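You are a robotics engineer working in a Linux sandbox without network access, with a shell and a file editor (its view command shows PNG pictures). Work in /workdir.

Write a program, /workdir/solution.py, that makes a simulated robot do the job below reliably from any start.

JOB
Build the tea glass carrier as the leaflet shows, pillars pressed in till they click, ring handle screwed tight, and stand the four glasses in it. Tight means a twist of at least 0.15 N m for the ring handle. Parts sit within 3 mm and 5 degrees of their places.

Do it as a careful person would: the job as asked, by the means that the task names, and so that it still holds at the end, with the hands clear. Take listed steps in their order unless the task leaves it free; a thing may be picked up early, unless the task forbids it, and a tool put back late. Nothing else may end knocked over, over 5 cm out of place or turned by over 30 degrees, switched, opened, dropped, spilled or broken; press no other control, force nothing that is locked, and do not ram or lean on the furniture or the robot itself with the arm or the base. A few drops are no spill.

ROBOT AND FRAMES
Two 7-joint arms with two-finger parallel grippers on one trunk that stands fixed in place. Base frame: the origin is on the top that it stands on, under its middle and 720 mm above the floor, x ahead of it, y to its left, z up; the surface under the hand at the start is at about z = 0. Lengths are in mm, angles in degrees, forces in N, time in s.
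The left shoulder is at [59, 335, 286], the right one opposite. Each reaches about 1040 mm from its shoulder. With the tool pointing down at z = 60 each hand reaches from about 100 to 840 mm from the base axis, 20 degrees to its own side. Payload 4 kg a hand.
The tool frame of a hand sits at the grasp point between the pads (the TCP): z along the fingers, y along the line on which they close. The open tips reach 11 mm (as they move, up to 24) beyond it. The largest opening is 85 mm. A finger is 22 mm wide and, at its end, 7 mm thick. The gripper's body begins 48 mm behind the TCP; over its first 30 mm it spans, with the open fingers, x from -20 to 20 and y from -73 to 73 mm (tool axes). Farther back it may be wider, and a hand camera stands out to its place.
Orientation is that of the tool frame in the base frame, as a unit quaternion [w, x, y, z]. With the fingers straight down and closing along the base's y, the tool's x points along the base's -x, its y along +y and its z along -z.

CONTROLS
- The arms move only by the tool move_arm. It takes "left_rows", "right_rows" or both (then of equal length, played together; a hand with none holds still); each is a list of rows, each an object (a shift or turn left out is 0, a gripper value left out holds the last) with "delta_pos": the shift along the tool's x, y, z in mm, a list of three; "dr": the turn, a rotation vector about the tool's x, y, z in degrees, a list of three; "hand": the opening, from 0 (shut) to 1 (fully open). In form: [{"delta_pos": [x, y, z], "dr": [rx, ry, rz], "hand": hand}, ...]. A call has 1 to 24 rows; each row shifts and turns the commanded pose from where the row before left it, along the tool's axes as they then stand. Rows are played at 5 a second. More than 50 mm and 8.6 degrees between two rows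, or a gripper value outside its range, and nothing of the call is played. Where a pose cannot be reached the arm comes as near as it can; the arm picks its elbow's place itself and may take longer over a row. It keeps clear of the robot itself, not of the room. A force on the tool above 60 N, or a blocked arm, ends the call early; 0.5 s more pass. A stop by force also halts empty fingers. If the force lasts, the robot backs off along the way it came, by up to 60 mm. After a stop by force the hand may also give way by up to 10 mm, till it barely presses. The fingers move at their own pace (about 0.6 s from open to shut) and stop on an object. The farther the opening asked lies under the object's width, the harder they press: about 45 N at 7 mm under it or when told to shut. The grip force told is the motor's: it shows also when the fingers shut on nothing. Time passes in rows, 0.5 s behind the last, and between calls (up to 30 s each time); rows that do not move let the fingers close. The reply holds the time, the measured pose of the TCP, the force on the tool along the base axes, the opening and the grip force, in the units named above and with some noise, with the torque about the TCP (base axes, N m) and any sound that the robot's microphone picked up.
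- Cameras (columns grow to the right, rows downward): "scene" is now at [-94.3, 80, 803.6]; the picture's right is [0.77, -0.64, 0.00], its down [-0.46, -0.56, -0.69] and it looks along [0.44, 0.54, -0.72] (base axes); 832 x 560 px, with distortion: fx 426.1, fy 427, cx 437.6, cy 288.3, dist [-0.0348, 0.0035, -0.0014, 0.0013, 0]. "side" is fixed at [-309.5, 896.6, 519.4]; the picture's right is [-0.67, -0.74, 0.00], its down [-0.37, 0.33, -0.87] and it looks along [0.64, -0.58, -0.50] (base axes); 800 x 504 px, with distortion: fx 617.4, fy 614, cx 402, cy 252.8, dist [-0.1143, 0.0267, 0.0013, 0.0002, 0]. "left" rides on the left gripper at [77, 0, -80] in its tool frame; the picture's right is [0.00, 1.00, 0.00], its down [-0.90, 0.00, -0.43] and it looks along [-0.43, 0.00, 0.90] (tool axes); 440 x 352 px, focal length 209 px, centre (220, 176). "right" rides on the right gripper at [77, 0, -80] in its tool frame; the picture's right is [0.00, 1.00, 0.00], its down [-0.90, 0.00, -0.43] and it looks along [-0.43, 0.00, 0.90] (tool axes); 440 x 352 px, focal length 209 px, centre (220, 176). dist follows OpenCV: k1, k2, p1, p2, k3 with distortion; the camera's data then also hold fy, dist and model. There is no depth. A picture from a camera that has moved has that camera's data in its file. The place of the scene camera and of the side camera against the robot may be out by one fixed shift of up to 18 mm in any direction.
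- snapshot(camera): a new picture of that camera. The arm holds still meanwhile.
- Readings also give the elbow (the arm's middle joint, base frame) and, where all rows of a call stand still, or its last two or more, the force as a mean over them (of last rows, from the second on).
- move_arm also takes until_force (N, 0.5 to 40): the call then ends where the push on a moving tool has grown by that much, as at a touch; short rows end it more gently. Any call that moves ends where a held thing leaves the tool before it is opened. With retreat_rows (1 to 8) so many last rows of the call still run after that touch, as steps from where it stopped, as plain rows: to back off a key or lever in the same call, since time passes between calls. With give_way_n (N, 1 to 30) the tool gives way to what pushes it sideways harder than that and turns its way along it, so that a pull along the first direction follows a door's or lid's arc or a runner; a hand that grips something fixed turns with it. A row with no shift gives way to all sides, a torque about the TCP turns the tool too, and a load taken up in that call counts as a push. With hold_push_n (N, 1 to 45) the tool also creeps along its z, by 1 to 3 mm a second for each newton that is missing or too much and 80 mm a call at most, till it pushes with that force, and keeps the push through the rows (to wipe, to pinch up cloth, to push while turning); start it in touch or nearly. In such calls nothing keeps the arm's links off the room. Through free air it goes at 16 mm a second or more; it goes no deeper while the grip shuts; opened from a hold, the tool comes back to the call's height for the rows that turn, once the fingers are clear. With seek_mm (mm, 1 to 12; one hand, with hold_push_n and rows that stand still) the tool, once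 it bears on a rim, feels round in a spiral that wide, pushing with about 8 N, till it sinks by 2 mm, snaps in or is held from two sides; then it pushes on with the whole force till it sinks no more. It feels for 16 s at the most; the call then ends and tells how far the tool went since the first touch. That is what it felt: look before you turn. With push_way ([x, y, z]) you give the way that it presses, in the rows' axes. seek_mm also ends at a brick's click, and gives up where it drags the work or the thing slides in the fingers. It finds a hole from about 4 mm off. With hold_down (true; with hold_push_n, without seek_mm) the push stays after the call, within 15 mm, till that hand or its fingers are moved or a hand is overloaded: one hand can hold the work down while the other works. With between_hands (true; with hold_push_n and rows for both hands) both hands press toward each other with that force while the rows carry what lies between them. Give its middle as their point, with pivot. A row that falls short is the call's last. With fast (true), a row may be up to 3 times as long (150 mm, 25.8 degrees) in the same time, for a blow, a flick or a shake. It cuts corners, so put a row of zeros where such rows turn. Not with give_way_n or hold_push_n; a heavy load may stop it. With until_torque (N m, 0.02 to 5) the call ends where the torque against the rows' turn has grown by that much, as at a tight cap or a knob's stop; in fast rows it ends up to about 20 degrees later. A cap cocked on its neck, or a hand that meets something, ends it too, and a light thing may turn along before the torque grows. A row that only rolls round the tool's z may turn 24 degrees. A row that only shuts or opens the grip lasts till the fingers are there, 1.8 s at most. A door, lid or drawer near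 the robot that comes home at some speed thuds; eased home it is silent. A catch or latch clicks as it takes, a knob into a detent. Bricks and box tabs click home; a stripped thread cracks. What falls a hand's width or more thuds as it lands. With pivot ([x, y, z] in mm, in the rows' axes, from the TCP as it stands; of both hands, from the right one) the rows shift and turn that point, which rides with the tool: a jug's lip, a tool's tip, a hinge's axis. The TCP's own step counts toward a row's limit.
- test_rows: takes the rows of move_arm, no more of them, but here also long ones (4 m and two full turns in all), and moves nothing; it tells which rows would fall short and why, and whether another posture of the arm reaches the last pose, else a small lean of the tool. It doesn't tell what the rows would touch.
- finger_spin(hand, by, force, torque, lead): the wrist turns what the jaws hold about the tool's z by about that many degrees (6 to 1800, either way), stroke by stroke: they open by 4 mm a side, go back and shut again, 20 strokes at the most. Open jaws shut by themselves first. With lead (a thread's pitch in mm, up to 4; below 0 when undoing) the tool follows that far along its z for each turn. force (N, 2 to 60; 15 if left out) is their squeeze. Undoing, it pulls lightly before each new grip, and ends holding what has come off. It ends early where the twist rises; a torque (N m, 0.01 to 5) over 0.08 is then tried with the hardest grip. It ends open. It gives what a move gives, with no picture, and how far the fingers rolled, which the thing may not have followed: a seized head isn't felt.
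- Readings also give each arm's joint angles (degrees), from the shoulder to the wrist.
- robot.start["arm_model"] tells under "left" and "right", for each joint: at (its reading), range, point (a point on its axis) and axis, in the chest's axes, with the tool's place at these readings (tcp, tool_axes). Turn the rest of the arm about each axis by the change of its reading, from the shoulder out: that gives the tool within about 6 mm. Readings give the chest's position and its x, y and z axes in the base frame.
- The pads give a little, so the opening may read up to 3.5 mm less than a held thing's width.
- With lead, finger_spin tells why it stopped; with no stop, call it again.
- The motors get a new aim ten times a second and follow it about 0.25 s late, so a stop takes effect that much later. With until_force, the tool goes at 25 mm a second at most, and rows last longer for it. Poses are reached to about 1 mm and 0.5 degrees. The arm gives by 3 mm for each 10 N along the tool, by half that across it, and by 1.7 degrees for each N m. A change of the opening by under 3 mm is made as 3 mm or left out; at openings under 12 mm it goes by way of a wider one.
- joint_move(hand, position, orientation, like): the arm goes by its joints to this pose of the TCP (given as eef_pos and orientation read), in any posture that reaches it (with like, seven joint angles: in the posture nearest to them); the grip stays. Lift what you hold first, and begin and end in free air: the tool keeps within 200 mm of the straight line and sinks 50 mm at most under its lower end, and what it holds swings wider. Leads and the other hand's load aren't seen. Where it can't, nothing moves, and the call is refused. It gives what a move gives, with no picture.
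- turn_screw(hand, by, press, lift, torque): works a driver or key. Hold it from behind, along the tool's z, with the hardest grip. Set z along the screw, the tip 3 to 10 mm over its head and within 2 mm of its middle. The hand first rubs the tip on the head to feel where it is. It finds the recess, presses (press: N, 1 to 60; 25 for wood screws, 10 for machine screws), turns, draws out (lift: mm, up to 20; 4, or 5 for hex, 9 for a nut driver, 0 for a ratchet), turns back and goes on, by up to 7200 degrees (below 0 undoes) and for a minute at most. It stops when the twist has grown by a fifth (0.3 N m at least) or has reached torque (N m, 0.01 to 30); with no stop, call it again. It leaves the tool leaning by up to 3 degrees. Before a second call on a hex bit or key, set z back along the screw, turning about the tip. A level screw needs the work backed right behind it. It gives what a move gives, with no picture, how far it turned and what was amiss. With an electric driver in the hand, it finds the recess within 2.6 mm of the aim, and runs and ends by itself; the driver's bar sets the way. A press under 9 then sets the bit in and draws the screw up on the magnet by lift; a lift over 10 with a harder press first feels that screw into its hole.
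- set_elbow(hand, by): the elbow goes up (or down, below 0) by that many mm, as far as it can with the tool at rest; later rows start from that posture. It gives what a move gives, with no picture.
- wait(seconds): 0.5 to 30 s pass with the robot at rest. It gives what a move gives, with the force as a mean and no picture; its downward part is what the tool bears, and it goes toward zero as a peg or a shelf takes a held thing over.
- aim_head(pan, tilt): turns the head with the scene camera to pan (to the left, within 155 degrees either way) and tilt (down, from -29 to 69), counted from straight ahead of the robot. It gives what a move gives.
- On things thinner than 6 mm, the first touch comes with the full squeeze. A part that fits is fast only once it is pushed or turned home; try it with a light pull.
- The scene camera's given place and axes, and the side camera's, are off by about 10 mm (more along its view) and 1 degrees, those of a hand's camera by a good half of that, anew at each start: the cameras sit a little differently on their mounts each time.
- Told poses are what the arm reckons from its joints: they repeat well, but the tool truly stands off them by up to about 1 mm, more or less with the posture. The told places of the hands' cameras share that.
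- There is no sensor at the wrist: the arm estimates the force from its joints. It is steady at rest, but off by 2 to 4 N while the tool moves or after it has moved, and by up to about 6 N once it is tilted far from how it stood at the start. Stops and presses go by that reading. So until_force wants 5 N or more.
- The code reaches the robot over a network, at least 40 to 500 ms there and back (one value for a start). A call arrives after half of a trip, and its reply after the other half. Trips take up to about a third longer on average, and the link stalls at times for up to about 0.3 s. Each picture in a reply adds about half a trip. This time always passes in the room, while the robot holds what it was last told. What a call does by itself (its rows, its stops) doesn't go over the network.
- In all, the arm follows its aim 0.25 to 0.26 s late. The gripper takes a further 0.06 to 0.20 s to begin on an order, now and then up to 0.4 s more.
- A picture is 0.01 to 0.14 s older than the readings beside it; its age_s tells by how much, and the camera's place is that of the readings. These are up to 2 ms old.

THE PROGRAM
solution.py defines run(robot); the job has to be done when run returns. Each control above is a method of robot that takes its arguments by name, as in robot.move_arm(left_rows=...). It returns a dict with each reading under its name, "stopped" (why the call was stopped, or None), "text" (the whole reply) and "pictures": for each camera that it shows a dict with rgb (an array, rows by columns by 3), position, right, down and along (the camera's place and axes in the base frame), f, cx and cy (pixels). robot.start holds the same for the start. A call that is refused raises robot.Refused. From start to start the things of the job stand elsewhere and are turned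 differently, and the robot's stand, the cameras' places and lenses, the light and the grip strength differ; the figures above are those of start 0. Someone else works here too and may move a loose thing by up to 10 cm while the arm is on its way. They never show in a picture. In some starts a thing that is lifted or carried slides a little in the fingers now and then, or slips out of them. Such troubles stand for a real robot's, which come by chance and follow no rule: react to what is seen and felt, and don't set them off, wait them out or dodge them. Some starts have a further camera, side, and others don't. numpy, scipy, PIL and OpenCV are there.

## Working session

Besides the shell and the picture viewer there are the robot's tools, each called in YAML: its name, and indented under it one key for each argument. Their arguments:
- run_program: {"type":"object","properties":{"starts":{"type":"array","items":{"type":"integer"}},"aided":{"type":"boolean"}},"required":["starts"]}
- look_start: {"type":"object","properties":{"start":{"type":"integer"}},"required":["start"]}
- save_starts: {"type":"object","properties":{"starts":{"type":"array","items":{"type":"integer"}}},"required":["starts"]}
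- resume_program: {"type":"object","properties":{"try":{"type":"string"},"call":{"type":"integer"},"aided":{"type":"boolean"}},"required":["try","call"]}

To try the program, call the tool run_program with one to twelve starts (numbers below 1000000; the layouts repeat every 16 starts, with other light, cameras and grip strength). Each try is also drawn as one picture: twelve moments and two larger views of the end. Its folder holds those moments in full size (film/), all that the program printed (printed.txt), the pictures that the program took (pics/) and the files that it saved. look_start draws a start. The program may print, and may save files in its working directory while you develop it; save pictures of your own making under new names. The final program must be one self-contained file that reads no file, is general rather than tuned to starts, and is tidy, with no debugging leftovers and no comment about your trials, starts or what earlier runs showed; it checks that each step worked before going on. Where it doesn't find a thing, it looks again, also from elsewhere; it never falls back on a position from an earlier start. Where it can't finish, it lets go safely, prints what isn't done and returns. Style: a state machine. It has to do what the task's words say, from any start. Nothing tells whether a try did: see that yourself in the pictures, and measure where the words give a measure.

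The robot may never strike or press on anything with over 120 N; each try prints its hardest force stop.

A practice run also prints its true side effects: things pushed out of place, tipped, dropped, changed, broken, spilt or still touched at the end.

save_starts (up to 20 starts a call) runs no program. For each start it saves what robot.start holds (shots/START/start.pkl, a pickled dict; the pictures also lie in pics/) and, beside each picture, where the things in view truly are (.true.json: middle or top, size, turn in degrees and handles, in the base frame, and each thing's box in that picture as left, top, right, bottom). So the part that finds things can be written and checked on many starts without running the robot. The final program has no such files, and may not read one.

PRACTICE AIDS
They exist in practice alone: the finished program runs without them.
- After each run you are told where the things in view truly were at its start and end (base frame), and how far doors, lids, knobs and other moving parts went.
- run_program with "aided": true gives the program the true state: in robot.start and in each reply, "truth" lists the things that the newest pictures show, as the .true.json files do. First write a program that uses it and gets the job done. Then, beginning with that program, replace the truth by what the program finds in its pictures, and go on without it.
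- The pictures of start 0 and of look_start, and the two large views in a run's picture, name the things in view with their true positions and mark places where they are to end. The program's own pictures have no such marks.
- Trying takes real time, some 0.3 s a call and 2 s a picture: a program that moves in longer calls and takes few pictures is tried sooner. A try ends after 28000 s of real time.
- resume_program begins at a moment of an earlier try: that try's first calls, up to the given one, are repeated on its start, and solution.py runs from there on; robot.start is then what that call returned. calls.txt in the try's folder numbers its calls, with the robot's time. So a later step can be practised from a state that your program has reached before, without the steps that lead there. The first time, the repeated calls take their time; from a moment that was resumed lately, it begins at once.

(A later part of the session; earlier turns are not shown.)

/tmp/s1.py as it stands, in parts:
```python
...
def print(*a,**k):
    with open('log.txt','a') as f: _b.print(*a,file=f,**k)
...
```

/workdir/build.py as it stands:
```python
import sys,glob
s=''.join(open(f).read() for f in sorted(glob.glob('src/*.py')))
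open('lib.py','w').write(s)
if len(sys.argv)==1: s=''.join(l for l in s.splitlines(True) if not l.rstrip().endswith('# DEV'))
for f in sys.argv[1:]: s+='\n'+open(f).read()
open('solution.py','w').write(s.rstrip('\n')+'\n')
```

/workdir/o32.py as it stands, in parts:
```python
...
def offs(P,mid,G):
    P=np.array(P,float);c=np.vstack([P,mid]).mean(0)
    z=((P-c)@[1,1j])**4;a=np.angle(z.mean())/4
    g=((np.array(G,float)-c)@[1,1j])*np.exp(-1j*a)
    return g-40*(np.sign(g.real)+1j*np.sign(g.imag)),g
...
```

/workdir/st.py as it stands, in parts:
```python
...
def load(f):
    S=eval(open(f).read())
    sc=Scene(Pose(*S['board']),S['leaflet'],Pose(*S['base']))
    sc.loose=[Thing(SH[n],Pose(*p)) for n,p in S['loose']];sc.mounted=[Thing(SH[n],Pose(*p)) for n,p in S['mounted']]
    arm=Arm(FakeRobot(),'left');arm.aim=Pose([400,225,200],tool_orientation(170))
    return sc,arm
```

run_program:
  starts: [120000,230003,340010,450011,560013,670015,780002,890006,910017,135796,246808,357913]

```text
start 120000: the program ran to its end; ended at 927 s after 739 calls; force stops 0; side effects: none; picture: runs/054_start120000/film.png
truly, at the start (base frame, mm): teal hole plate middle [249.0, 425.0, 22.0], turned -90.0 degrees; red sleeve middle [504.0, 252.0, 34.0], turned 98.0 degrees; tea glass middle [107.0, 595.0, 23.0], turned 92.0 degrees; tea glass middle [309.0, 605.0, 52.0], turned 90.0 degrees; tea glass middle [384.0, 580.0, 52.0], turned -90.0 degrees; tea glass middle [551.0, 562.0, 44.0], turned -165.0 degrees; brass pillar middle [217.0, 307.0, 41.0], turned -90.0 degrees; brass pillar middle [217.0, 252.0, 41.0], turned -90.0 degrees; brass pillar middle [272.0, 307.0, 41.0], turned -90.0 degrees; brass pillar middle [272.0, 252.0, 41.0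], turned -90.0 degrees; ring handle middle [397.0, 287.0, 18.0], turned -47.0 degrees; milk jug middle [480.0, 0.0, 50.0], turned 60.0 degrees; carrier base middle [429.0, 425.0, 73.0], turned -90.0 degrees; sugar bowl lid middle [550.0, 125.0, 76.0], turned -90.0 degrees; teaspoon middle [380.0, 90.0, 7.0], turned 93.0 degrees; pale parts board middle [342.0, 425.0, 11.0], turned -90.0 degrees
truly, at the end (base frame, mm): teal hole plate middle [435.0, 426.0, 74.0], turned -89.0 degrees; red sleeve middle [435.0, 426.0, 102.0], turned 129.0 degrees; tea glass middle [475.0, 387.0, 72.0], turned -150.0 degrees; tea glass middle [394.0, 386.0, 72.0], turned 46.0 degrees; tea glass middle [394.0, 466.0, 72.0], turned -104.0 degrees; tea glass middle [474.0, 467.0, 72.0], turned -154.0 degrees; brass pillar middle [498.0, 427.0, 49.0], turned -62.0 degrees; brass pillar middle [434.0, 490.0, 49.0], turned -27.0 degrees; brass pillar middle [370.0, 425.0, 49.0], turned 0.0 degrees; brass pillar middle [435.0, 362.0, 49.0], turned -83.0 degrees; ring handle middle [434.0, 426.0, 157.0], turned -78.0 degrees; carrier base middle [434.0, 426.0, 73.0], turned -89.0 degrees; pale parts board middle [345.0, 426.0, 11.0], turned -90.0 degrees; mug middle [383.0, 775.0, 124.0], turned -128.0 degrees; mug middle [314.0, 782.0, 124.0], turned -114.0 degrees; glass carrier leaflet middle [665.0, 425.0, 133.0], turned -90.0 degrees
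The carrier is built and the four glasses stand in it.

start 230003: the program ran to its end; ended at 937 s after 749 calls; force stops 0; side effects: none; picture: runs/054_start230003/film.png
truly, at the start (base frame, mm): teal hole plate middle [249.0, 175.0, 22.0], turned -90.0 degrees; red sleeve middle [537.0, 20.0, 11.0], turned -89.0 degrees; tea glass middle [206.0, 338.0, 52.0], turned -95.0 degrees; tea glass middle [299.0, 330.0, 52.0], turned -90.0 degrees; tea glass middle [429.0, 292.0, 52.0], turned -175.0 degrees; tea glass middle [546.0, 320.0, 43.0], turned 79.0 degrees; brass pillar middle [217.0, 57.0, 41.0], turned -90.0 degrees; brass pillar middle [217.0, 2.0, 41.0], turned -90.0 degrees; brass pillar middle [272.0, 57.0, 41.0], turned -90.0 degrees; brass pillar middle [272.0, 2.0, 41.0], turned -90.0 degrees; ring handle middle [411.0, 0.0, 18.0], turned 146.0 degrees; mug middle [383.0, 525.0, 124.0], turned -128.0 degrees; mug middle [314.0, 532.0, 124.0], turned -114.0 degrees; tea cup middle [472.0, 531.0, 116.0], turned -97.0 degrees; tea cup middle [547.0, 524.0, 116.0], turned -92.0 degrees; serving tray middle [450.0, 600.0, 100.0], turned -90.0 degrees
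truly, at the end (base frame, mm): teal hole plate middle [433.0, 172.0, 74.0], turned -89.0 degrees; red sleeve middle [433.0, 173.0, 102.0], turned 81.0 degrees; tea glass middle [472.0, 214.0, 72.0], turned -94.0 degrees; tea glass middle [393.0, 132.0, 72.0], turned -134.0 degrees; tea glass middle [391.0, 212.0, 72.0], turned -158.0 degrees; tea glass middle [473.0, 133.0, 72.0], turned 16.0 degrees; brass pillar middle [431.0, 237.0, 49.0], turned -44.0 degrees; brass pillar middle [368.0, 172.0, 49.0], turned -74.0 degrees; brass pillar middle [496.0, 174.0, 49.0], turned -89.0 degrees; brass pillar middle [433.0, 109.0, 49.0], turned -44.0 degrees; ring handle middle [432.0, 173.0, 157.0], turned -134.0 degrees; carrier base middle [432.0, 173.0, 73.0], turned -89.0 degrees; pale parts board middle [344.0, 174.0, 11.0], turned -90.0 degrees; milk jug middle [480.0, -250.0, 50.0], turned 60.0 degrees; saucer middle [275.0, -320.0, 9.0], turned -90.0 degrees; glass carrier leaflet middle [662.0, 173.0, 133.0], turned -90.0 degrees
The carrier is built and the four glasses stand in it.

start 340010: the program ran to its end; ended at 1042 s after 781 calls; force stops 0; side effects: none; picture: runs/054_start340010/film.png
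truly, at the start (base frame, mm): teal hole plate middle [249.0, 225.0, 22.0], turned -90.0 degrees; red sleeve middle [500.0, 86.0, 34.0], turned -162.0 degrees; tea glass middle [125.0, 426.0, 23.0], turned 79.0 degrees; tea glass middle [299.0, 380.0, 52.0], turned -90.0 degrees; tea glass middle [403.0, 367.0, 52.0], turned -70.0 degrees; tea glass middle [480.0, 350.0, 52.0], turned 83.0 degrees; brass pillar middle [217.0, 107.0, 41.0], turned -90.0 degrees; brass pillar middle [217.0, 52.0, 41.0], turned -90.0 degrees; brass pillar middle [272.0, 107.0, 41.0], turned -90.0 degrees; brass pillar middle [272.0, 52.0, 41.0], turned -90.0 degrees; ring handle middle [401.0, 61.0, 18.0], turned 77.0 degrees; mug middle [383.0, 575.0, 124.0], turned -128.0 degrees; tea cup middle [473.0, 581.0, 116.0], turned -97.0 degrees; mug middle [314.0, 582.0, 124.0], turned -114.0 degrees; tea cup middle [547.0, 573.0, 116.0], turned -92.0 degrees; serving tray middle [450.0, 650.0, 100.0], turned -90.0 degrees
truly, at the end (base frame, mm): teal hole plate middle [428.0, 225.0, 74.0], turned -88.0 degrees; red sleeve middle [428.0, 225.0, 102.0], turned -138.0 degrees; tea glass middle [468.0, 186.0, 72.0], turned -118.0 degrees; tea glass middle [389.0, 184.0, 72.0], turned -133.0 degrees; tea glass middle [387.0, 263.0, 72.0], turned -84.0 degrees; tea glass middle [467.0, 266.0, 72.0], turned 24.0 degrees; brass pillar middle [492.0, 226.0, 49.0], turned -44.0 degrees; brass pillar middle [427.0, 289.0, 49.0], turned 122.0 degrees; brass pillar middle [364.0, 224.0, 49.0], turned -88.0 degrees; brass pillar middle [430.0, 161.0, 49.0], turned -43.0 degrees; ring handle middle [428.0, 225.0, 157.0], turned -117.0 degrees; carrier base middle [428.0, 225.0, 73.0], turned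 -89.0 degrees; pale parts board middle [342.0, 225.0, 11.0], turned -90.0 degrees; glass carrier leaflet middle [662.0, 220.0, 133.0], turned -90.0 degrees; tea bag middle [382.0, -325.0, 4.0], turned 24.0 degrees; saucer middle [275.0, -270.0, 9.0], turned -90.0 degrees
Setback: the glass is not where it was.
The carrier is built and the four glasses stand in it.

start 450011: the program ran to its end; ended at 1067 s after 748 calls; force stops 0; side effects: none; picture: runs/054_start450011/film.png
truly, at the start (base frame, mm): teal hole plate middle [199.0, 175.0, 22.0], turned -90.0 degrees; red sleeve middle [371.0, 57.0, 34.0], turned -5.0 degrees; tea glass middle [164.0, 330.0, 52.0], turned -90.0 degrees; tea glass middle [249.0, 330.0, 52.0], turned -90.0 degrees; tea glass middle [341.0, 356.0, 52.0], turned 85.0 degrees; tea glass middle [500.0, 345.0, 43.0], turned -17.0 degrees; brass pillar middle [167.0, 57.0, 41.0], turned -90.0 degrees; brass pillar middle [167.0, 2.0, 41.0], turned -90.0 degrees; brass pillar middle [222.0, 57.0, 41.0], turned -90.0 degrees; brass pillar middle [222.0, 2.0, 41.0], turned -90.0 degrees; ring handle middle [454.0, -10.0, 18.0], turned 34.0 degrees; peanut packet middle [500.0, 660.0, 128.0], turned -91.0 degrees; tea cup middle [423.0, 531.0, 116.0], turned -97.0 degrees; mixture packet middle [433.0, 670.0, 108.0], turned 178.0 degrees; zip bag middle [496.0, 661.0, 112.0]; mug middle [333.0, 525.0, 124.0], turned -128.0 degrees
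truly, at the end (base frame, mm): teal hole plate middle [383.0, 173.0, 74.0], turned -94.0 degrees; red sleeve middle [383.0, 173.0, 102.0], turned 6.0 degrees; tea glass middle [339.0, 137.0, 72.0], turned 142.0 degrees; tea glass middle [420.0, 130.0, 72.0], turned -124.0 degrees; tea glass middle [426.0, 210.0, 72.0], turned 126.0 degrees; tea glass middle [344.0, 216.0, 72.0], turned 66.0 degrees; brass pillar middle [387.0, 237.0, 49.0], turned -19.0 degrees; brass pillar middle [319.0, 178.0, 49.0], turned -94.0 degrees; brass pillar middle [378.0, 109.0, 49.0], turned -64.0 degrees; brass pillar middle [447.0, 168.0, 49.0], turned -94.0 degrees; ring handle middle [383.0, 173.0, 157.0], turned -153.0 degrees; carrier base middle [383.0, 173.0, 73.0], turned -94.0 degrees; glass carrier leaflet middle [615.0, 175.0, 133.0], turned -90.0 degrees; pale parts board middle [293.0, 174.0, 11.0], turned -90.0 degrees; milk jug middle [430.0, -250.0, 50.0], turned 60.0 degrees; tea bag middle [332.0, -375.0, 4.0], turned 24.0 degrees
The carrier is built and the four glasses stand in it.

start 560013: the program ran to its end; ended at 872 s after 660 calls; force stops 0; side effects: none; picture: runs/054_start560013/film.png
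truly, at the start (base frame, mm): teal hole plate middle [199.0, 175.0, 22.0], turned -90.0 degrees; red sleeve middle [456.0, -23.0, 34.0], turned -153.0 degrees; tea glass middle [164.0, 330.0, 52.0], turned -90.0 degrees; tea glass middle [249.0, 330.0, 52.0], turned -90.0 degrees; tea glass middle [334.0, 302.0, 52.0], turned -172.0 degrees; tea glass middle [433.0, 322.0, 52.0], turned 47.0 degrees; brass pillar middle [167.0, 57.0, 41.0], turned -90.0 degrees; brass pillar middle [167.0, 2.0, 41.0], turned -90.0 degrees; brass pillar middle [222.0, 57.0, 41.0], turned -90.0 degrees; brass pillar middle [222.0, 2.0, 41.0], turned -90.0 degrees; ring handle middle [400.0, -20.0, 18.0], turned -85.0 degrees; mug middle [333.0, 525.0, 124.0], turned -128.0 degrees; tea cup middle [423.0, 531.0, 116.0], turned -97.0 degrees; tea cup middle [497.0, 523.0, 116.0], turned -92.0 degrees; mug middle [264.0, 532.0, 124.0], turned -114.0 degrees; serving tray middle [400.0, 600.0, 100.0], turned -90.0 degrees
truly, at the end (base frame, mm): teal hole plate middle [384.0, 174.0, 74.0], turned -87.0 degrees; red sleeve middle [383.0, 174.0, 102.0], turned -135.0 degrees; tea glass middle [340.0, 211.0, 72.0], turned 48.0 degrees; tea glass middle [425.0, 137.0, 72.0], turned -162.0 degrees; tea glass middle [421.0, 216.0, 72.0], turned 176.0 degrees; tea glass middle [346.0, 132.0, 72.0], turned -115.0 degrees; brass pillar middle [386.0, 110.0, 49.0], turned -27.0 degrees; brass pillar middle [380.0, 238.0, 49.0], turned -12.0 degrees; brass pillar middle [319.0, 170.0, 49.0], turned -87.0 degrees; brass pillar middle [447.0, 177.0, 49.0], turned -72.0 degrees; ring handle middle [383.0, 174.0, 157.0], turned -137.0 degrees; carrier base middle [383.0, 174.0, 73.0], turned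 -87.0 degrees; pale parts board middle [294.0, 174.0, 11.0], turned -90.0 degrees; milk jug middle [430.0, -250.0, 50.0], turned 60.0 degrees; glass carrier leaflet middle [615.0, 175.0, 133.0], turned -90.0 degrees; tea bag middle [332.0, -375.0, 4.0], turned 24.0 degrees
The carrier is built and the four glasses stand in it.

start 670015: the program ran to its end; ended at 1353 s after 877 calls; force stops 0; side effects: none; picture: runs/054_start670015/film.png
truly, at the start (base frame, mm): teal hole plate middle [249.0, 225.0, 22.0], turned -90.0 degrees; red sleeve middle [499.0, 113.0, 34.0], turned 28.0 degrees; tea glass middle [130.0, 406.0, 23.0], turned 108.0 degrees; tea glass middle [299.0, 380.0, 52.0], turned -90.0 degrees; tea glass middle [420.0, 386.0, 52.0], turned -36.0 degrees; tea glass middle [506.0, 340.0, 52.0], turned 0.0 degrees; brass pillar middle [217.0, 107.0, 41.0], turned -90.0 degrees; brass pillar middle [217.0, 52.0, 41.0], turned -90.0 degrees; brass pillar middle [272.0, 107.0, 41.0], turned -90.0 degrees; brass pillar middle [272.0, 52.0, 41.0], turned -90.0 degrees; ring handle middle [484.0, 20.0, 13.0], turned -171.0 degrees; milk jug middle [480.0, -200.0, 50.0], turned 60.0 degrees; teapot lid middle [651.0, -213.0, 110.0], turned 70.0 degrees; tea bag middle [460.0, -325.0, 4.0], turned -70.0 degrees; mug middle [383.0, 575.0, 124.0], turned -128.0 degrees; tea bag middle [382.0, -325.0, 4.0], turned 24.0 degrees
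truly, at the end (base frame, mm): teal hole plate middle [431.0, 225.0, 74.0], turned -93.0 degrees; red sleeve middle [431.0, 225.0, 102.0], turned 43.0 degrees; tea glass middle [470.0, 183.0, 72.0], turned -104.0 degrees; tea glass middle [389.0, 186.0, 72.0], turned -123.0 degrees; tea glass middle [392.0, 267.0, 72.0], turned -54.0 degrees; tea glass middle [471.0, 264.0, 72.0], turned -48.0 degrees; brass pillar middle [495.0, 222.0, 49.0], turned -62.0 degrees; brass pillar middle [434.0, 289.0, 49.0], turned -88.0 degrees; brass pillar middle [367.0, 228.0, 49.0], turned -93.0 degrees; brass pillar middle [428.0, 161.0, 49.0], turned -48.0 degrees; ring handle middle [431.0, 225.0, 157.0], turned -135.0 degrees; carrier base middle [431.0, 225.0, 73.0], turned -93.0 degrees; glass carrier leaflet middle [665.0, 225.0, 133.0], turned -90.0 degrees; pale parts board middle [343.0, 224.0, 11.0], turned -90.0 degrees; tea bag middle [382.0, -325.0, 4.0], turned 24.0 degrees; saucer middle [275.0, -270.0, 9.0], turned -90.0 degrees
Setback: the move was stopped (stopped in row 5 (left hand): the held thing left the tool; the commanded pose is now the measured one).
The carrier is built and the four glasses stand in it.

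start 780002: the program ran to its end; ended at 975 s after 656 calls; force stops 0; side effects: none; picture: runs/054_start780002/film.png
truly, at the start (base frame, mm): teal hole plate middle [249.0, 225.0, 22.0], turned -90.0 degrees; red sleeve middle [493.0, 107.0, 34.0], turned 129.0 degrees; tea glass middle [203.0, 349.0, 52.0], turned -14.0 degrees; tea glass middle [299.0, 380.0, 52.0], turned -90.0 degrees; tea glass middle [384.0, 380.0, 52.0], turned -90.0 degrees; tea glass middle [460.0, 354.0, 52.0], turned -84.0 degrees; brass pillar middle [217.0, 107.0, 41.0], turned -90.0 degrees; brass pillar middle [217.0, 52.0, 41.0], turned -90.0 degrees; brass pillar middle [272.0, 107.0, 41.0], turned -90.0 degrees; brass pillar middle [272.0, 52.0, 41.0], turned -90.0 degrees; ring handle middle [384.0, 33.0, 18.0], turned -167.0 degrees; mug middle [383.0, 575.0, 124.0], turned -128.0 degrees; mug middle [314.0, 582.0, 124.0], turned -114.0 degrees; tea cup middle [473.0, 581.0, 116.0], turned -97.0 degrees; tea cup middle [547.0, 573.0, 116.0], turned -92.0 degrees; serving tray middle [450.0, 650.0, 100.0], turned -90.0 degrees
truly, at the end (base frame, mm): teal hole plate middle [431.0, 224.0, 74.0], turned -91.0 degrees; red sleeve middle [431.0, 224.0, 102.0], turned 143.0 degrees; tea glass middle [471.0, 184.0, 72.0], turned -45.0 degrees; tea glass middle [471.0, 264.0, 72.0], turned -91.0 degrees; tea glass middle [391.0, 265.0, 72.0], turned -76.0 degrees; tea glass middle [390.0, 185.0, 72.0], turned -115.0 degrees; brass pillar middle [367.0, 224.0, 49.0], turned -60.0 degrees; brass pillar middle [431.0, 288.0, 49.0], turned -76.0 degrees; brass pillar middle [430.0, 160.0, 49.0], turned -60.0 degrees; brass pillar middle [495.0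, 223.0, 49.0], turned -91.0 degrees; ring handle middle [431.0, 224.0, 157.0], turned -128.0 degrees; carrier base middle [431.0, 224.0, 73.0], turned -90.0 degrees; glass carrier leaflet middle [665.0, 225.0, 133.0], turned -90.0 degrees; pale parts board middle [343.0, 225.0, 11.0], turned -90.0 degrees; tea bag middle [382.0, -325.0, 4.0], turned 24.0 degrees; saucer middle [275.0, -270.0, 9.0], turned -90.0 degrees
The carrier is built and the four glasses stand in it.

start 890006: the program ran to its end; ended at 849 s after 715 calls; force stops 0; side effects: none; picture: runs/054_start890006/film.png
truly, at the start (base frame, mm): teal hole plate middle [249.0, 275.0, 22.0], turned -90.0 degrees; red sleeve middle [534.0, 137.0, 25.0], turned -40.0 degrees; tea glass middle [206.0, 453.0, 52.0], turned 76.0 degrees; tea glass middle [299.0, 430.0, 52.0], turned -90.0 degrees; tea glass middle [384.0, 430.0, 52.0], turned -90.0 degrees; tea glass middle [458.0, 424.0, 52.0], turned -108.0 degrees; brass pillar middle [217.0, 157.0, 41.0], turned -90.0 degrees; brass pillar middle [217.0, 102.0, 41.0], turned -90.0 degrees; brass pillar middle [272.0, 157.0, 41.0], turned -90.0 degrees; brass pillar middle [272.0, 102.0, 41.0], turned -90.0 degrees; ring handle middle [395.0, 81.0, 18.0], turned -28.0 degrees; tea cup middle [473.0, 631.0, 116.0], turned -97.0 degrees; mug middle [383.0, 625.0, 124.0], turned -128.0 degrees; tea cup middle [547.0, 623.0, 116.0], turned -92.0 degrees; mug middle [314.0, 632.0, 124.0], turned -114.0 degrees; serving tray middle [450.0, 700.0, 100.0], turned -90.0 degrees
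truly, at the end (base frame, mm): teal hole plate middle [432.0, 274.0, 74.0], turned -89.0 degrees; red sleeve middle [432.0, 274.0, 102.0], turned -25.0 degrees; tea glass middle [391.0, 234.0, 72.0], turned -19.0 degrees; tea glass middle [472.0, 235.0, 72.0], turned -120.0 degrees; tea glass middle [393.0, 314.0, 72.0], turned -104.0 degrees; tea glass middle [470.0, 314.0, 72.0], turned 162.0 degrees; brass pillar middle [432.0, 210.0, 49.0], turned -60.0 degrees; brass pillar middle [430.0, 338.0, 49.0], turned -14.0 degrees; brass pillar middle [495.0, 275.0, 49.0], turned -61.0 degrees; brass pillar middle [367.0, 273.0, 49.0], turned -30.0 degrees; ring handle middle [431.0, 274.0, 157.0], turned -110.0 degrees; carrier base middle [431.0, 274.0, 73.0], turned -89.0 degrees; glass carrier leaflet middle [665.0, 275.0, 133.0], turned -90.0 degrees; pale parts board middle [343.0, 275.0, 11.0], turned -90.0 degrees; tea bag middle [382.0, -275.0, 4.0], turned 24.0 degrees; saucer middle [275.0, -220.0, 9.0], turned -90.0 degrees
Setback: the glass is not where it was.
The carrier is built and the four glasses stand in it.

start 910017: the program ran to its end; ended at 940 s after 672 calls; force stops 0; side effects: none; picture: runs/054_start910017/film.png
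truly, at the start (base frame, mm): teal hole plate middle [249.0, 225.0, 22.0], turned -90.0 degrees; red sleeve middle [538.0, 137.0, 25.0], turned -114.0 degrees; tea glass middle [185.0, 398.0, 52.0], turned -70.0 degrees; tea glass middle [299.0, 380.0, 52.0], turned -90.0 degrees; tea glass middle [384.0, 380.0, 52.0], turned -90.0 degrees; tea glass middle [469.0, 380.0, 52.0], turned -90.0 degrees; brass pillar middle [217.0, 107.0, 41.0], turned -90.0 degrees; brass pillar middle [217.0, 52.0, 41.0], turned -90.0 degrees; brass pillar middle [272.0, 107.0, 41.0], turned -90.0 degrees; brass pillar middle [272.0, 52.0, 41.0], turned -90.0 degrees; ring handle middle [514.0, 49.0, 13.0], turned -149.0 degrees; mug middle [383.0, 575.0, 124.0], turned -128.0 degrees; tea cup middle [473.0, 581.0, 116.0], turned -97.0 degrees; mug middle [314.0, 582.0, 124.0], turned -114.0 degrees; serving tray middle [450.0, 650.0, 100.0], turned -90.0 degrees; mixture packet middle [483.0, 720.0, 108.0], turned 178.0 degrees
truly, at the end (base frame, mm): teal hole plate middle [436.0, 223.0, 74.0], turned -89.0 degrees; red sleeve middle [436.0, 223.0, 102.0], turned -114.0 degrees; tea glass middle [394.0, 263.0, 72.0], turned 20.0 degrees; tea glass middle [474.0, 264.0, 72.0], turned -134.0 degrees; tea glass middle [476.0, 183.0, 72.0], turned -149.0 degrees; tea glass middle [395.0, 182.0, 72.0], turned 166.0 degrees; brass pillar middle [436.0, 159.0, 49.0], turned -104.0 degrees; brass pillar middle [371.0, 222.0, 49.0], turned -14.0 degrees; brass pillar middle [499.0, 224.0, 49.0], turned -44.0 degrees; brass pillar middle [434.0, 287.0, 49.0], turned -14.0 degrees; ring handle middle [435.0, 223.0, 157.0], turned -118.0 degrees; carrier base middle [435.0, 223.0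, 73.0], turned -89.0 degrees; pale parts board middle [345.0, 224.0, 11.0], turned -90.0 degrees; tea bag middle [382.0, -325.0, 4.0], turned 24.0 degrees; saucer middle [275.0, -270.0, 9.0], turned -90.0 degrees; glass carrier leaflet middle [665.0, 225.0, 133.0], turned -90.0 degrees
The carrier is built and the four glasses stand in it.

start 135796: the program ran to its end; ended at 1006 s after 782 calls; force stops 0; side effects: none; picture: runs/054_start135796/film.png
truly, at the start (base frame, mm): teal hole plate middle [249.0, 225.0, 22.0], turned -90.0 degrees; red sleeve middle [373.0, 64.0, 34.0], turned -109.0 degrees; tea glass middle [193.0, 396.0, 52.0], turned 175.0 degrees; tea glass middle [299.0, 380.0, 52.0], turned -90.0 degrees; tea glass middle [401.0, 363.0, 52.0], turned 48.0 degrees; tea glass middle [549.0, 370.0, 43.0], turned -139.0 degrees; brass pillar middle [217.0, 107.0, 41.0], turned -90.0 degrees; brass pillar middle [217.0, 52.0, 41.0], turned -90.0 degrees; brass pillar middle [272.0, 107.0, 41.0], turned -90.0 degrees; brass pillar middle [272.0, 52.0, 41.0], turned -90.0 degrees; ring handle middle [490.0, 56.0, 18.0], turned -35.0 degrees; mug middle [383.0, 575.0, 124.0], turned -128.0 degrees; mug middle [314.0, 582.0, 124.0], turned -114.0 degrees; tea cup middle [472.0, 581.0, 116.0], turned -97.0 degrees; serving tray middle [450.0, 650.0, 100.0], turned -90.0 degrees; tea cup middle [547.0, 574.0, 116.0], turned -92.0 degrees
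truly, at the end (base frame, mm): teal hole plate middle [433.0, 223.0, 74.0], turned -87.0 degrees; red sleeve middle [433.0, 224.0, 102.0], turned -73.0 degrees; tea glass middle [474.0, 187.0, 72.0], turned 118.0 degrees; tea glass middle [390.0, 262.0, 72.0], turned -72.0 degrees; tea glass middle [469.0, 266.0, 72.0], turned -24.0 degrees; tea glass middle [395.0, 183.0, 72.0], turned 51.0 degrees; brass pillar middle [428.0, 287.0, 49.0], turned -12.0 degrees; brass pillar middle [368.0, 220.0, 49.0], turned -87.0 degrees; brass pillar middle [496.0, 227.0, 49.0], turned -87.0 degrees; brass pillar middle [436.0, 160.0, 49.0], turned -42.0 degrees; ring handle middle [432.0, 224.0, 157.0], turned -135.0 degrees; carrier base middle [432.0, 224.0, 73.0], turned -87.0 degrees; glass carrier leaflet middle [665.0, 225.0, 133.0], turned -90.0 degrees; pale parts board middle [344.0, 224.0, 11.0], turned -90.0 degrees; tea bag middle [382.0, -325.0, 4.0], turned 24.0 degrees; saucer middle [275.0, -270.0, 9.0], turned -90.0 degrees
Setback: the move was stopped (stopped in row 2 (left hand): the held thing left the tool; the commanded pose is now the measured one).
The carrier is built and the four glasses stand in it.

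start 246808: the program ran to its end; ended at 854 s after 693 calls; force stops 0; side effects: none; picture: runs/054_start246808/film.png
truly, at the start (base frame, mm): teal hole plate middle [249.0, 225.0, 22.0], turned -90.0 degrees; red sleeve middle [472.0, 67.0, 34.0], turned -93.0 degrees; tea glass middle [210.0, 406.0, 52.0], turned -8.0 degrees; tea glass middle [291.0, 364.0, 52.0], turned -104.0 degrees; tea glass middle [382.0, 395.0, 52.0], turned -141.0 degrees; tea glass middle [499.0, 361.0, 52.0], turned -157.0 degrees; brass pillar middle [217.0, 107.0, 41.0], turned -90.0 degrees; brass pillar middle [217.0, 52.0, 41.0], turned -90.0 degrees; brass pillar middle [272.0, 107.0, 41.0], turned -90.0 degrees; brass pillar middle [272.0, 52.0, 41.0], turned -90.0 degrees; ring handle middle [421.0, 104.0, 18.0], turned 96.0 degrees; mug middle [383.0, 575.0, 124.0], turned -128.0 degrees; tea cup middle [473.0, 581.0, 116.0], turned -97.0 degrees; tea cup middle [547.0, 573.0, 116.0], turned -92.0 degrees; mug middle [314.0, 582.0, 124.0], turned -114.0 degrees; serving tray middle [450.0, 650.0, 100.0], turned -90.0 degrees
truly, at the end (base frame, mm): teal hole plate middle [431.0, 222.0, 74.0], turned -89.0 degrees; red sleeve middle [431.0, 222.0, 102.0], turned -77.0 degrees; tea glass middle [391.0, 181.0, 72.0], turned -127.0 degrees; tea glass middle [471.0, 263.0, 72.0], turned -118.0 degrees; tea glass middle [390.0, 262.0, 72.0], turned -95.0 degrees; tea glass middle [473.0, 184.0, 72.0], turned -171.0 degrees; brass pillar middle [495.0, 224.0, 49.0], turned -58.0 degrees; brass pillar middle [430.0, 287.0, 49.0], turned -14.0 degrees; brass pillar middle [367.0, 222.0, 49.0], turned -89.0 degrees; brass pillar middle [432.0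, 159.0, 49.0], turned -44.0 degrees; ring handle middle [431.0, 223.0, 157.0], turned -117.0 degrees; carrier base middle [431.0, 223.0, 73.0], turned -89.0 degrees; glass carrier leaflet middle [665.0, 225.0, 133.0], turned -90.0 degrees; pale parts board middle [344.0, 224.0, 11.0], turned -90.0 degrees; tea bag middle [382.0, -325.0, 4.0], turned 24.0 degrees; saucer middle [275.0, -270.0, 9.0], turned -90.0 degrees
The carrier is built and the four glasses stand in it.

start 357913: the program ran to its end; ended at 834 s after 649 calls; force stops 0; side effects: none; picture: runs/054_start357913/film.png
truly, at the start (base frame, mm): teal hole plate middle [249.0, 225.0, 22.0], turned -90.0 degrees; red sleeve middle [458.0, 107.0, 34.0], turned -41.0 degrees; tea glass middle [189.0, 365.0, 52.0], turned -70.0 degrees; tea glass middle [290.0, 358.0, 52.0], turned -179.0 degrees; tea glass middle [384.0, 380.0, 52.0], turned -90.0 degrees; tea glass middle [508.0, 390.0, 52.0], turned -79.0 degrees; brass pillar middle [217.0, 107.0, 41.0], turned -90.0 degrees; brass pillar middle [217.0, 52.0, 41.0], turned -90.0 degrees; brass pillar middle [272.0, 107.0, 41.0], turned -90.0 degrees; brass pillar middle [272.0, 52.0, 41.0], turned -90.0 degrees; ring handle middle [511.0, 7.0, 10.0], turned -45.0 degrees; tea cup middle [473.0, 581.0, 116.0], turned -97.0 degrees; mug middle [383.0, 575.0, 124.0], turned -128.0 degrees; tea cup middle [547.0, 573.0, 116.0], turned -92.0 degrees; mug middle [314.0, 582.0, 124.0], turned -114.0 degrees; serving tray middle [450.0, 650.0, 100.0], turned -90.0 degrees
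truly, at the end (base frame, mm): teal hole plate middle [433.0, 222.0, 74.0], turned -90.0 degrees; red sleeve middle [433.0, 222.0, 102.0], turned -27.0 degrees; tea glass middle [393.0, 182.0, 72.0], turned 125.0 degrees; tea glass middle [474.0, 262.0, 72.0], turned 166.0 degrees; tea glass middle [392.0, 261.0, 72.0], turned -45.0 degrees; tea glass middle [474.0, 182.0, 72.0], turned 116.0 degrees; brass pillar middle [433.0, 158.0, 49.0], turned -45.0 degrees; brass pillar middle [433.0, 286.0, 49.0], turned -15.0 degrees; brass pillar middle [369.0, 222.0, 49.0], turned -90.0 degrees; brass pillar middle [497.0, 223.0, 49.0], turned -45.0 degrees; ring handle middle [433.0, 222.0, 157.0], turned -140.0 degrees; carrier base middle [433.0, 222.0, 73.0], turned -90.0 degrees; pale parts board middle [344.0, 224.0, 11.0], turned -90.0 degrees; glass carrier leaflet middle [665.0, 225.0, 133.0], turned -90.0 degrees; tea bag middle [382.0, -325.0, 4.0], turned 24.0 degrees; saucer middle [275.0, -270.0, 9.0], turned -90.0 degrees
The carrier is built and the four glasses stand in it.
```

```bash
cd /workdir; cat > o55.py <<'E'
from o32 import *
R={120000:([(498,427),(434,490),(370,425),(435,362)],[(434,426)]*2,[(475,387),(394,386),(394,466),(474,467)]),
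230003:([(431,237),(368,172),(496,174),(433,109)],[(432,173)]*2,[(472,214),(393,132),(391,212),(473,133)]),
340010:([(492,226),(427,289),(364,224),(430,161)],[(428,225)]*2,[(468,186),(389,184),(387,263),(467,266)]),
450011:([(387,237),(319,178),(378,109),(447,168)],[(383,173)]*2,[(339,137),(420,130),(426,210),(344,216)]),
560013:([(386,110),(380,238),(319,170),(447,177)],[(383,174)]*2,[(340,211),(425,137),(421,216),(346,132)]),
670015:([(495,222),(434,289),(367,228),(428,161)],[(431,225)]*2,[(470,183),(389,186),(392,267),(471,264)]),
780002:([(367,224),(431,288),(430,160),(495,223)],[(431,224)]*2,[(471,184),(471,264),(391,265),(390,185)]),
890006:([(432,210),(430,338),(495,275),(367,273)],[(431,274)]*2,[(391,234),(472,235),(393,314),(470,314)]),
910017:([(436,159),(371,222),(499,224),(434,287)],[(435,223)]*2,[(394,263),(474,264),(476,183),(395,182)]),
135796:([(428,287),(368,220),(496,227),(436,160)],[(432,224)]*2,[(474,187),(390,262),(469,266),(395,183)]),
246808:([(495,224),(430,287),(367,222),(432,159)],[(431,223)]*2,[(391,181),(471,263),(390,262),(473,184)]),
357913:([(433,158),(433,286),(369,222),(497,223)],[(433,222)]*2,[(393,182),(474,262),(392,261),(474,182)])}
for k,v in R.items(): print(k,abs(offs(*v)[0]))
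E
python3 o55.py; grep -c "left the tool" runs/05[234]_*/printed.txt | grep -v ":0"; grep -l "not where it was" runs/05[234]_*/printed.txt
cat > o56.py <<'E'
import sys,glob,json,cv2,numpy as np
rows=[]
for r,pt in (('052_start9011',(380,330,50)),('054_start340010',(330,385,50)),('054_start890006',(330,440,50))):
    pt=np.array(pt,float);T={int(l.split()[0]):l.split()[1] for l in open('runs/'+r+'/calls.txt')};ims=[]
    for f in sorted(glob.glob('runs/'+r+'/pics/*_left.json'),key=lambda f:int(f.split('/')[-1].split('_')[0])):
        n=int(f.split('/')[-1].split('_')[0]);d=json.load(open(f));R=np.c_[d['right'],d['down'],d['along']]
        l=(pt-d['position'])@R
        if d['position'][2]<420 or n==0: continue
        x,y=np.meshgrid(np.linspace(60,640,420),np.linspace(pt[1]+130,pt[1]-130,190));P=(np.dstack([x,y,0*x+50])-d['position'])@R
        u=(P[...,:2]/P[...,2:]*d['f']+[220,176]).astype(np.float32)
        c=cv2.remap(cv2.imread(f[:-4]+'png'),u,None,cv2.INTER_CUBIC);cv2.putText(c,r[9:]+' %s s'%T.get(n),(2,14),0,0.5,(0,255,255),1);ims.append(c)
    print(r,len(ims));ims=(ims+[ims[0]*0]*3)[:3];rows.append(np.hstack(ims))
cv2.imwrite('v/a.png',np.vstack(rows))
E
python3 o56.py
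```

```text
120000 [0.6 0.8 0.6 0.6]
230003 [0.7 0.5 0.5 0.7]
340010 [1.  0.2 1.3 0.4]
450011 [1.4 0.3 0.3 1.9]
560013 [1.3 1.1 0.2 0.9]
670015 [0.9 0.9 0.9 2. ]
780002 [0.7 0.5 0.9 1. ]
890006 [0.9 0.5 2.7 0.7]
910017 [0.7 0.5 0.7 0.7]
135796 [1.  0.8 0.6 1.7]
246808 [1.5 0.9 0.5 1.4]
357913 [0.2 1.2 1.3 0.9]
runs/052_start9002/printed.txt:1
runs/052_start9005/printed.txt:1
runs/052_start9008/printed.txt:1
runs/053_start9019/printed.txt:1
runs/053_start9027/printed.txt:1
runs/054_start135796/printed.txt:1
runs/054_start670015/printed.txt:1
runs/052_start9011/printed.txt
runs/054_start340010/printed.txt
runs/054_start890006/printed.txt
052_start9011 3
054_start340010 3
054_start890006 3
```

View /workdir/v/a.png

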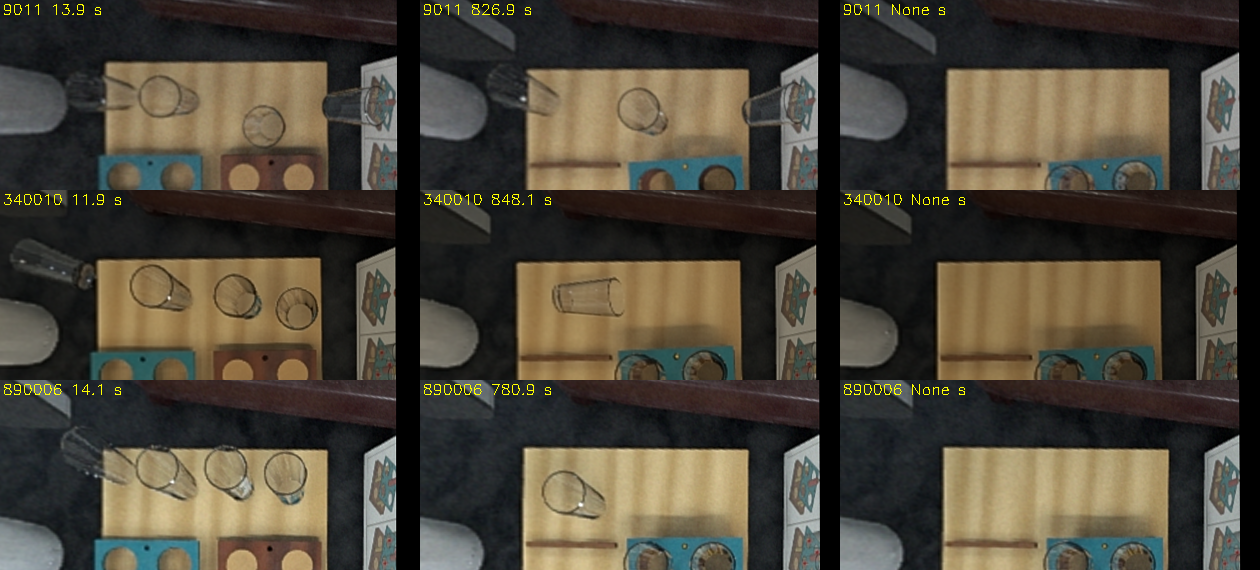

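```bash
cd /workdir; python3 build.py devlib.py; cat devlib.py | head -70
```

```text
# ---- dev hooks
import pickle as _pk
np.set_printoptions(precision=2,suppress=True,linewidth=200)
_N=[0]; _LAST={}
import builtins as _b
def print(*a,**k):
    with open('log.txt','a') as f: _b.print(*a,file=f,**k)
_TN={'pillar':'brass pillar','plate':'teal hole plate','sleeve':'red sleeve','ring handle':'ring handle','glass':'tea glass'}
def _look(self):
    o=self.arm.robot.snapshot(camera=self.arm.side)
    pic=o["pictures"][self.arm.side]
    v=View(self,pic,self.arm.pose,self.arm.opening)
    v.truth=o.get('truth'); v.n=_N[0]
    h=_LAST.get('hand');h=h and h.held
    _pk.dump(dict(pic=pic,tool=(v.tool.p,v.tool.R),opening=v.opening,truth=o.get('truth'),corr=(self.correction.p,self.correction.R),t=self.arm.reply['t'],gain=self.gain,joints=self.arm.read('joint angles'),held=h and (h.shape.name,h.pose.p,h.pose.R)),open('view%03d.pkl'%_N[0],'wb'))
    _N[0]+=1
    return v
Camera.look=_look
def _err(view,shape,pose):
    T=[t for t in view.truth or [] if t['name']==_TN[shape.name]]
    if not T: return ''
    t=min(T,key=lambda t:norm(t['centre']-pose.p))
    return 'v%d true-est %s tilt %s/%.1f'%(view.n,np.round(t['centre']-pose.p,1),t.get('tilt'),pose.tilt)
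_rh=Hand.refit_held
def _rh2(self,view):
    _LAST['hand']=self;r=_rh(self,view);print('     ',_err(view,self.held.shape,view.tool*self.held.pose),'moved %.1f'%r);return r
Hand.refit_held=_rh2
_rf=Hand.refit
def _rf2(self,thing,views):
    _LAST['hand']=self
    try: _rf(self,thing,views)
    finally: views and print('     ',_err(views[-1],thing.shape,thing.pose))
Hand.refit=_rf2
_pl=Arm.play
def _pl2(self,rows,**o):
    r=_pl(self,rows,**o)
    if 'heard' in r['text'] and 'snap' not in r['text']: print('HEARD',r['t'],r['text'].split('heard')[1][:80])
    return r
Arm.play=_pl2
_choose=Job.choose
def _dump(self):
    P=lambda p:(p.p.tolist(),p.R.tolist());sc=self.scene
    d=dict(t=self.arm.reply['t'],corr=P(self.camera.correction),gain=self.camera.gain.tolist(),board=P(sc.board),leaflet=sc.leaflet,base=P(sc.base),
           loose=[(t.shape.name,P(t.pose)) for t in sc.loose],mounted=[(t.shape.name,P(t.pose)) for t in sc.mounted],model=self.robot.start.get('arm_model'))
    open('state%02d%s.txt'%(len(sc.mounted),'_%d'%self.all_setbacks if self.setbacks else ''),'w').write(repr(d))
    return _choose(self)
_dump.__name__='choose';Job.choose=_dump
```

run_program:
  starts: [890006,9014]
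  aided: true

```text
start 890006: the program ran to its end; ended at 1116 s after 937 calls; force stops 0; side effects: none; picture: runs/055_start890006/film.png
truly, at the start (base frame, mm): teal hole plate middle [249.0, 275.0, 22.0], turned -90.0 degrees; red sleeve middle [534.0, 137.0, 25.0], turned -40.0 degrees; tea glass middle [206.0, 453.0, 52.0], turned 76.0 degrees; tea glass middle [299.0, 430.0, 52.0], turned -90.0 degrees; tea glass middle [384.0, 430.0, 52.0], turned -90.0 degrees; tea glass middle [458.0, 424.0, 52.0], turned -108.0 degrees; brass pillar middle [217.0, 157.0, 41.0], turned -90.0 degrees; brass pillar middle [217.0, 102.0, 41.0], turned -90.0 degrees; brass pillar middle [272.0, 157.0, 41.0], turned -90.0 degrees; brass pillar middle [272.0, 102.0, 41.0], turned -90.0 degrees; ring handle middle [395.0, 81.0, 18.0], turned -28.0 degrees; tea cup middle [473.0, 631.0, 116.0], turned -97.0 degrees; mug middle [383.0, 625.0, 124.0], turned -128.0 degrees; tea cup middle [547.0, 623.0, 116.0], turned -92.0 degrees; mug middle [314.0, 632.0, 124.0], turned -114.0 degrees; serving tray middle [450.0, 700.0, 100.0], turned -90.0 degrees
truly, at the end (base frame, mm): teal hole plate middle [428.0, 275.0, 74.0], turned -88.0 degrees; red sleeve middle [429.0, 275.0, 102.0], turned -25.0 degrees; tea glass middle [468.0, 315.0, 72.0], turned 107.0 degrees; tea glass middle [468.0, 235.0, 72.0], turned -118.0 degrees; tea glass middle [390.0, 234.0, 72.0], turned -149.0 degrees; tea glass middle [387.0, 313.0, 72.0], turned -149.0 degrees; brass pillar middle [430.0, 210.0, 49.0], turned -60.0 degrees; brass pillar middle [427.0, 338.0, 49.0], turned -14.0 degrees; brass pillar middle [493.0, 276.0, 49.0], turned -74.0 degrees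; brass pillar middle [365.0, 273.0, 49.0], turned -29.0 degrees; ring handle middle [429.0, 274.0, 157.0], turned -112.0 degrees; carrier base middle [429.0, 274.0, 73.0], turned -89.0 degrees; pale parts board middle [343.0, 275.0, 11.0], turned -90.0 degrees; glass carrier leaflet middle [665.0, 275.0, 133.0], turned -90.0 degrees; tea bag middle [382.0, -275.0, 4.0], turned 24.0 degrees; saucer middle [275.0, -220.0, 9.0], turned -90.0 degrees

start 9014: the program ran to its end; ended at 992 s after 684 calls; force stops 0; side effects: none; picture: runs/055_start9014/film.png
truly, at the start (base frame, mm): teal hole plate middle [249.0, 275.0, 22.0], turned -90.0 degrees; red sleeve middle [534.0, 137.0, 25.0], turned -40.0 degrees; tea glass middle [206.0, 453.0, 52.0], turned 76.0 degrees; tea glass middle [299.0, 430.0, 52.0], turned -90.0 degrees; tea glass middle [384.0, 430.0, 52.0], turned -90.0 degrees; tea glass middle [458.0, 424.0, 52.0], turned -108.0 degrees; brass pillar middle [217.0, 157.0, 41.0], turned -90.0 degrees; brass pillar middle [217.0, 102.0, 41.0], turned -90.0 degrees; brass pillar middle [272.0, 157.0, 41.0], turned -90.0 degrees; brass pillar middle [272.0, 102.0, 41.0], turned -90.0 degrees; ring handle middle [395.0, 81.0, 18.0], turned -28.0 degrees; tea cup middle [473.0, 631.0, 116.0], turned -97.0 degrees; tea cup middle [547.0, 623.0, 116.0], turned -92.0 degrees; mug middle [383.0, 625.0, 124.0], turned -128.0 degrees; mug middle [314.0, 632.0, 124.0], turned -114.0 degrees; serving tray middle [450.0, 700.0, 100.0], turned -90.0 degrees
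truly, at the end (base frame, mm): teal hole plate middle [429.0, 273.0, 74.0], turned -91.0 degrees; red sleeve middle [429.0, 273.0, 102.0], turned -26.0 degrees; tea glass middle [469.0, 232.0, 72.0], turned 0.0 degrees; tea glass middle [389.0, 233.0, 72.0], turned -151.0 degrees; tea glass middle [389.0, 314.0, 72.0], turned -106.0 degrees; tea glass middle [470.0, 313.0, 72.0], turned 161.0 degrees; brass pillar middle [428.0, 210.0, 49.0], turned -61.0 degrees; brass pillar middle [431.0, 338.0, 49.0], turned -16.0 degrees; brass pillar middle [493.0, 272.0, 49.0], turned -61.0 degrees; brass pillar middle [366.0, 275.0, 49.0], turned -46.0 degrees; ring handle middle [430.0, 274.0, 157.0], turned 57.0 degrees; carrier base middle [430.0, 274.0, 73.0], turned -91.0 degrees; pale parts board middle [343.0, 274.0, 11.0], turned -90.0 degrees; glass carrier leaflet middle [665.0, 275.0, 133.0], turned -90.0 degrees; tea bag middle [382.0, -275.0, 4.0], turned 24.0 degrees; saucer middle [275.0, -220.0, 9.0], turned -90.0 degrees
```

```bash
cd /workdir; cp final_d.py solution.py; for s in 890006 9014; do grep -a -E "^== (gauge|inspect|centre|finish)|plate play|off seat|Setback" runs/055_start$s/log.txt | cut -c1-160; done
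```

```text
Setback: the move was stopped (stopped in row 4 (left hand): the held thing left the tool; the commanded pose is now the measured one).
Setback: the fingers did not close on the ring handle.
Setback: the fingers did not close on the ring handle.
== gauge 898.4
plate play [-0.52  0.49 48.  ] 0.3137656233285159 1.0 142
== inspect 1095.7
off seat [ 38.67 -39.72  42.51] [-1.33  0.28  0.  ] sup 0.68
off seat [-41.27  39.54  42.5 ] [-1.27 -0.46  0.  ] sup 0.82
off seat [-40.28 -39.83  42.5 ] [-0.28  0.17  0.  ] sup 0.84
off seat [39.67 39.89 42.5 ] [-0.33 -0.11  0.  ] sup 0.58
== finish 1113.1
== gauge 681.9
plate play [-0.37 -0.47 47.99] 0.1116197627976684 1.0 145
== inspect 915.3
off seat [-39.51 -40.81  42.5 ] [ 0.49 -0.81  0.  ] sup 0.72
off seat [-41.65  39.68  42.5 ] [-1.65 -0.32  0.  ] sup 0.75
off seat [39.88 39.51 42.5 ] [-0.12 -0.49  0.  ] sup 0.60
off seat [ 40.74 -41.08  42.5 ] [ 0.74 -1.08  0.  ] sup 0.65
== centre 935.7
== inspect 965.1
off seat [-39.58 -40.84  42.5 ] [ 0.42 -0.84  0.  ] sup 0.73
off seat [39.74 39.47 42.5 ] [-0.26 -0.53  0.  ] sup 0.58
off seat [ 40.6 -41.1  42.5] [ 0.6 -1.1  0. ] sup 0.67
off seat [-41.23  39.61  42.5 ] [-1.23 -0.39  0.  ] sup 0.74
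== finish 988.5
```

```bash
cd /workdir && cmp solution.py final_d.py && echo same && wc -l solution.py && python3 -m py_compile solution.py && echo compiled && grep -n -i -E "open\(|truth|DEV|debug|imwrite|pickle|trial" solution.py | head -20; ls
```

```text
same
2127 solution.py
compiled
__pycache__
build.py
cal.pkl
col.py
crops.py
devlib.py
e1.py
e30.py
e31.py
e32.py
e33.py
e34.py
ed.py
exp0.py
explib.py
final_a.py
final_b.py
final_c.py
final_d.py
geo.py
gl.pkl
heldset.pk
heldset2.pk
jj.py
lay.py
lg.sh
lib.py
meas.py
mem.txt
mkresume.py
mont.py
moved.py
o.txt
o1.py
o2.py
o20.py
o21.py
o22.py
o23.py
o24.py
o25.py
o26.py
o27.py
o28.py
o29.py
o3.py
o30.py
o31.py
o32.py
o33.py
o34.py
o35.py
o36.py
o37.py
o38.py
o39.py
o4.py
o40.py
o41.py
o42.py
o43.py
o44.py
o45.py
o46.py
o47.py
o48.py
o49.py
o5.py
o50.py
o51.py
o52.py
o53.py
o54.py
o55.py
o56.py
o6.py
o7.py
o8.py
o9.py
off.py
p1.png
pics
rim.py
runs
scene_008_start16.pkl
scene_008_start26.pkl
scene_009_start14.pkl
scene_009_start17.pkl
scene_009_start19.pkl
scene_009_start20.pkl
scene_009_start25.pkl
scene_009_start27.pkl
scene_009_start31.pkl
scene_009_start7.pkl
shots
sim2.py
simlite.py
slides.py
solution.py
src
src_v1
src_v10
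src_v11
src_v2
src_v3
src_v4
src_v5
src_v6
src_v7
src_v8
src_v9
st.py
start0
summ.py
t_drop.py
t_drop2.py
t_drop3.py
t_fault.py
t_lift.py
t_noskirt.py
t_resume.py
t_sauc.py
t_stop4.py
t_survey.py
t_x.py
v
vw.py
x12.pkl
```

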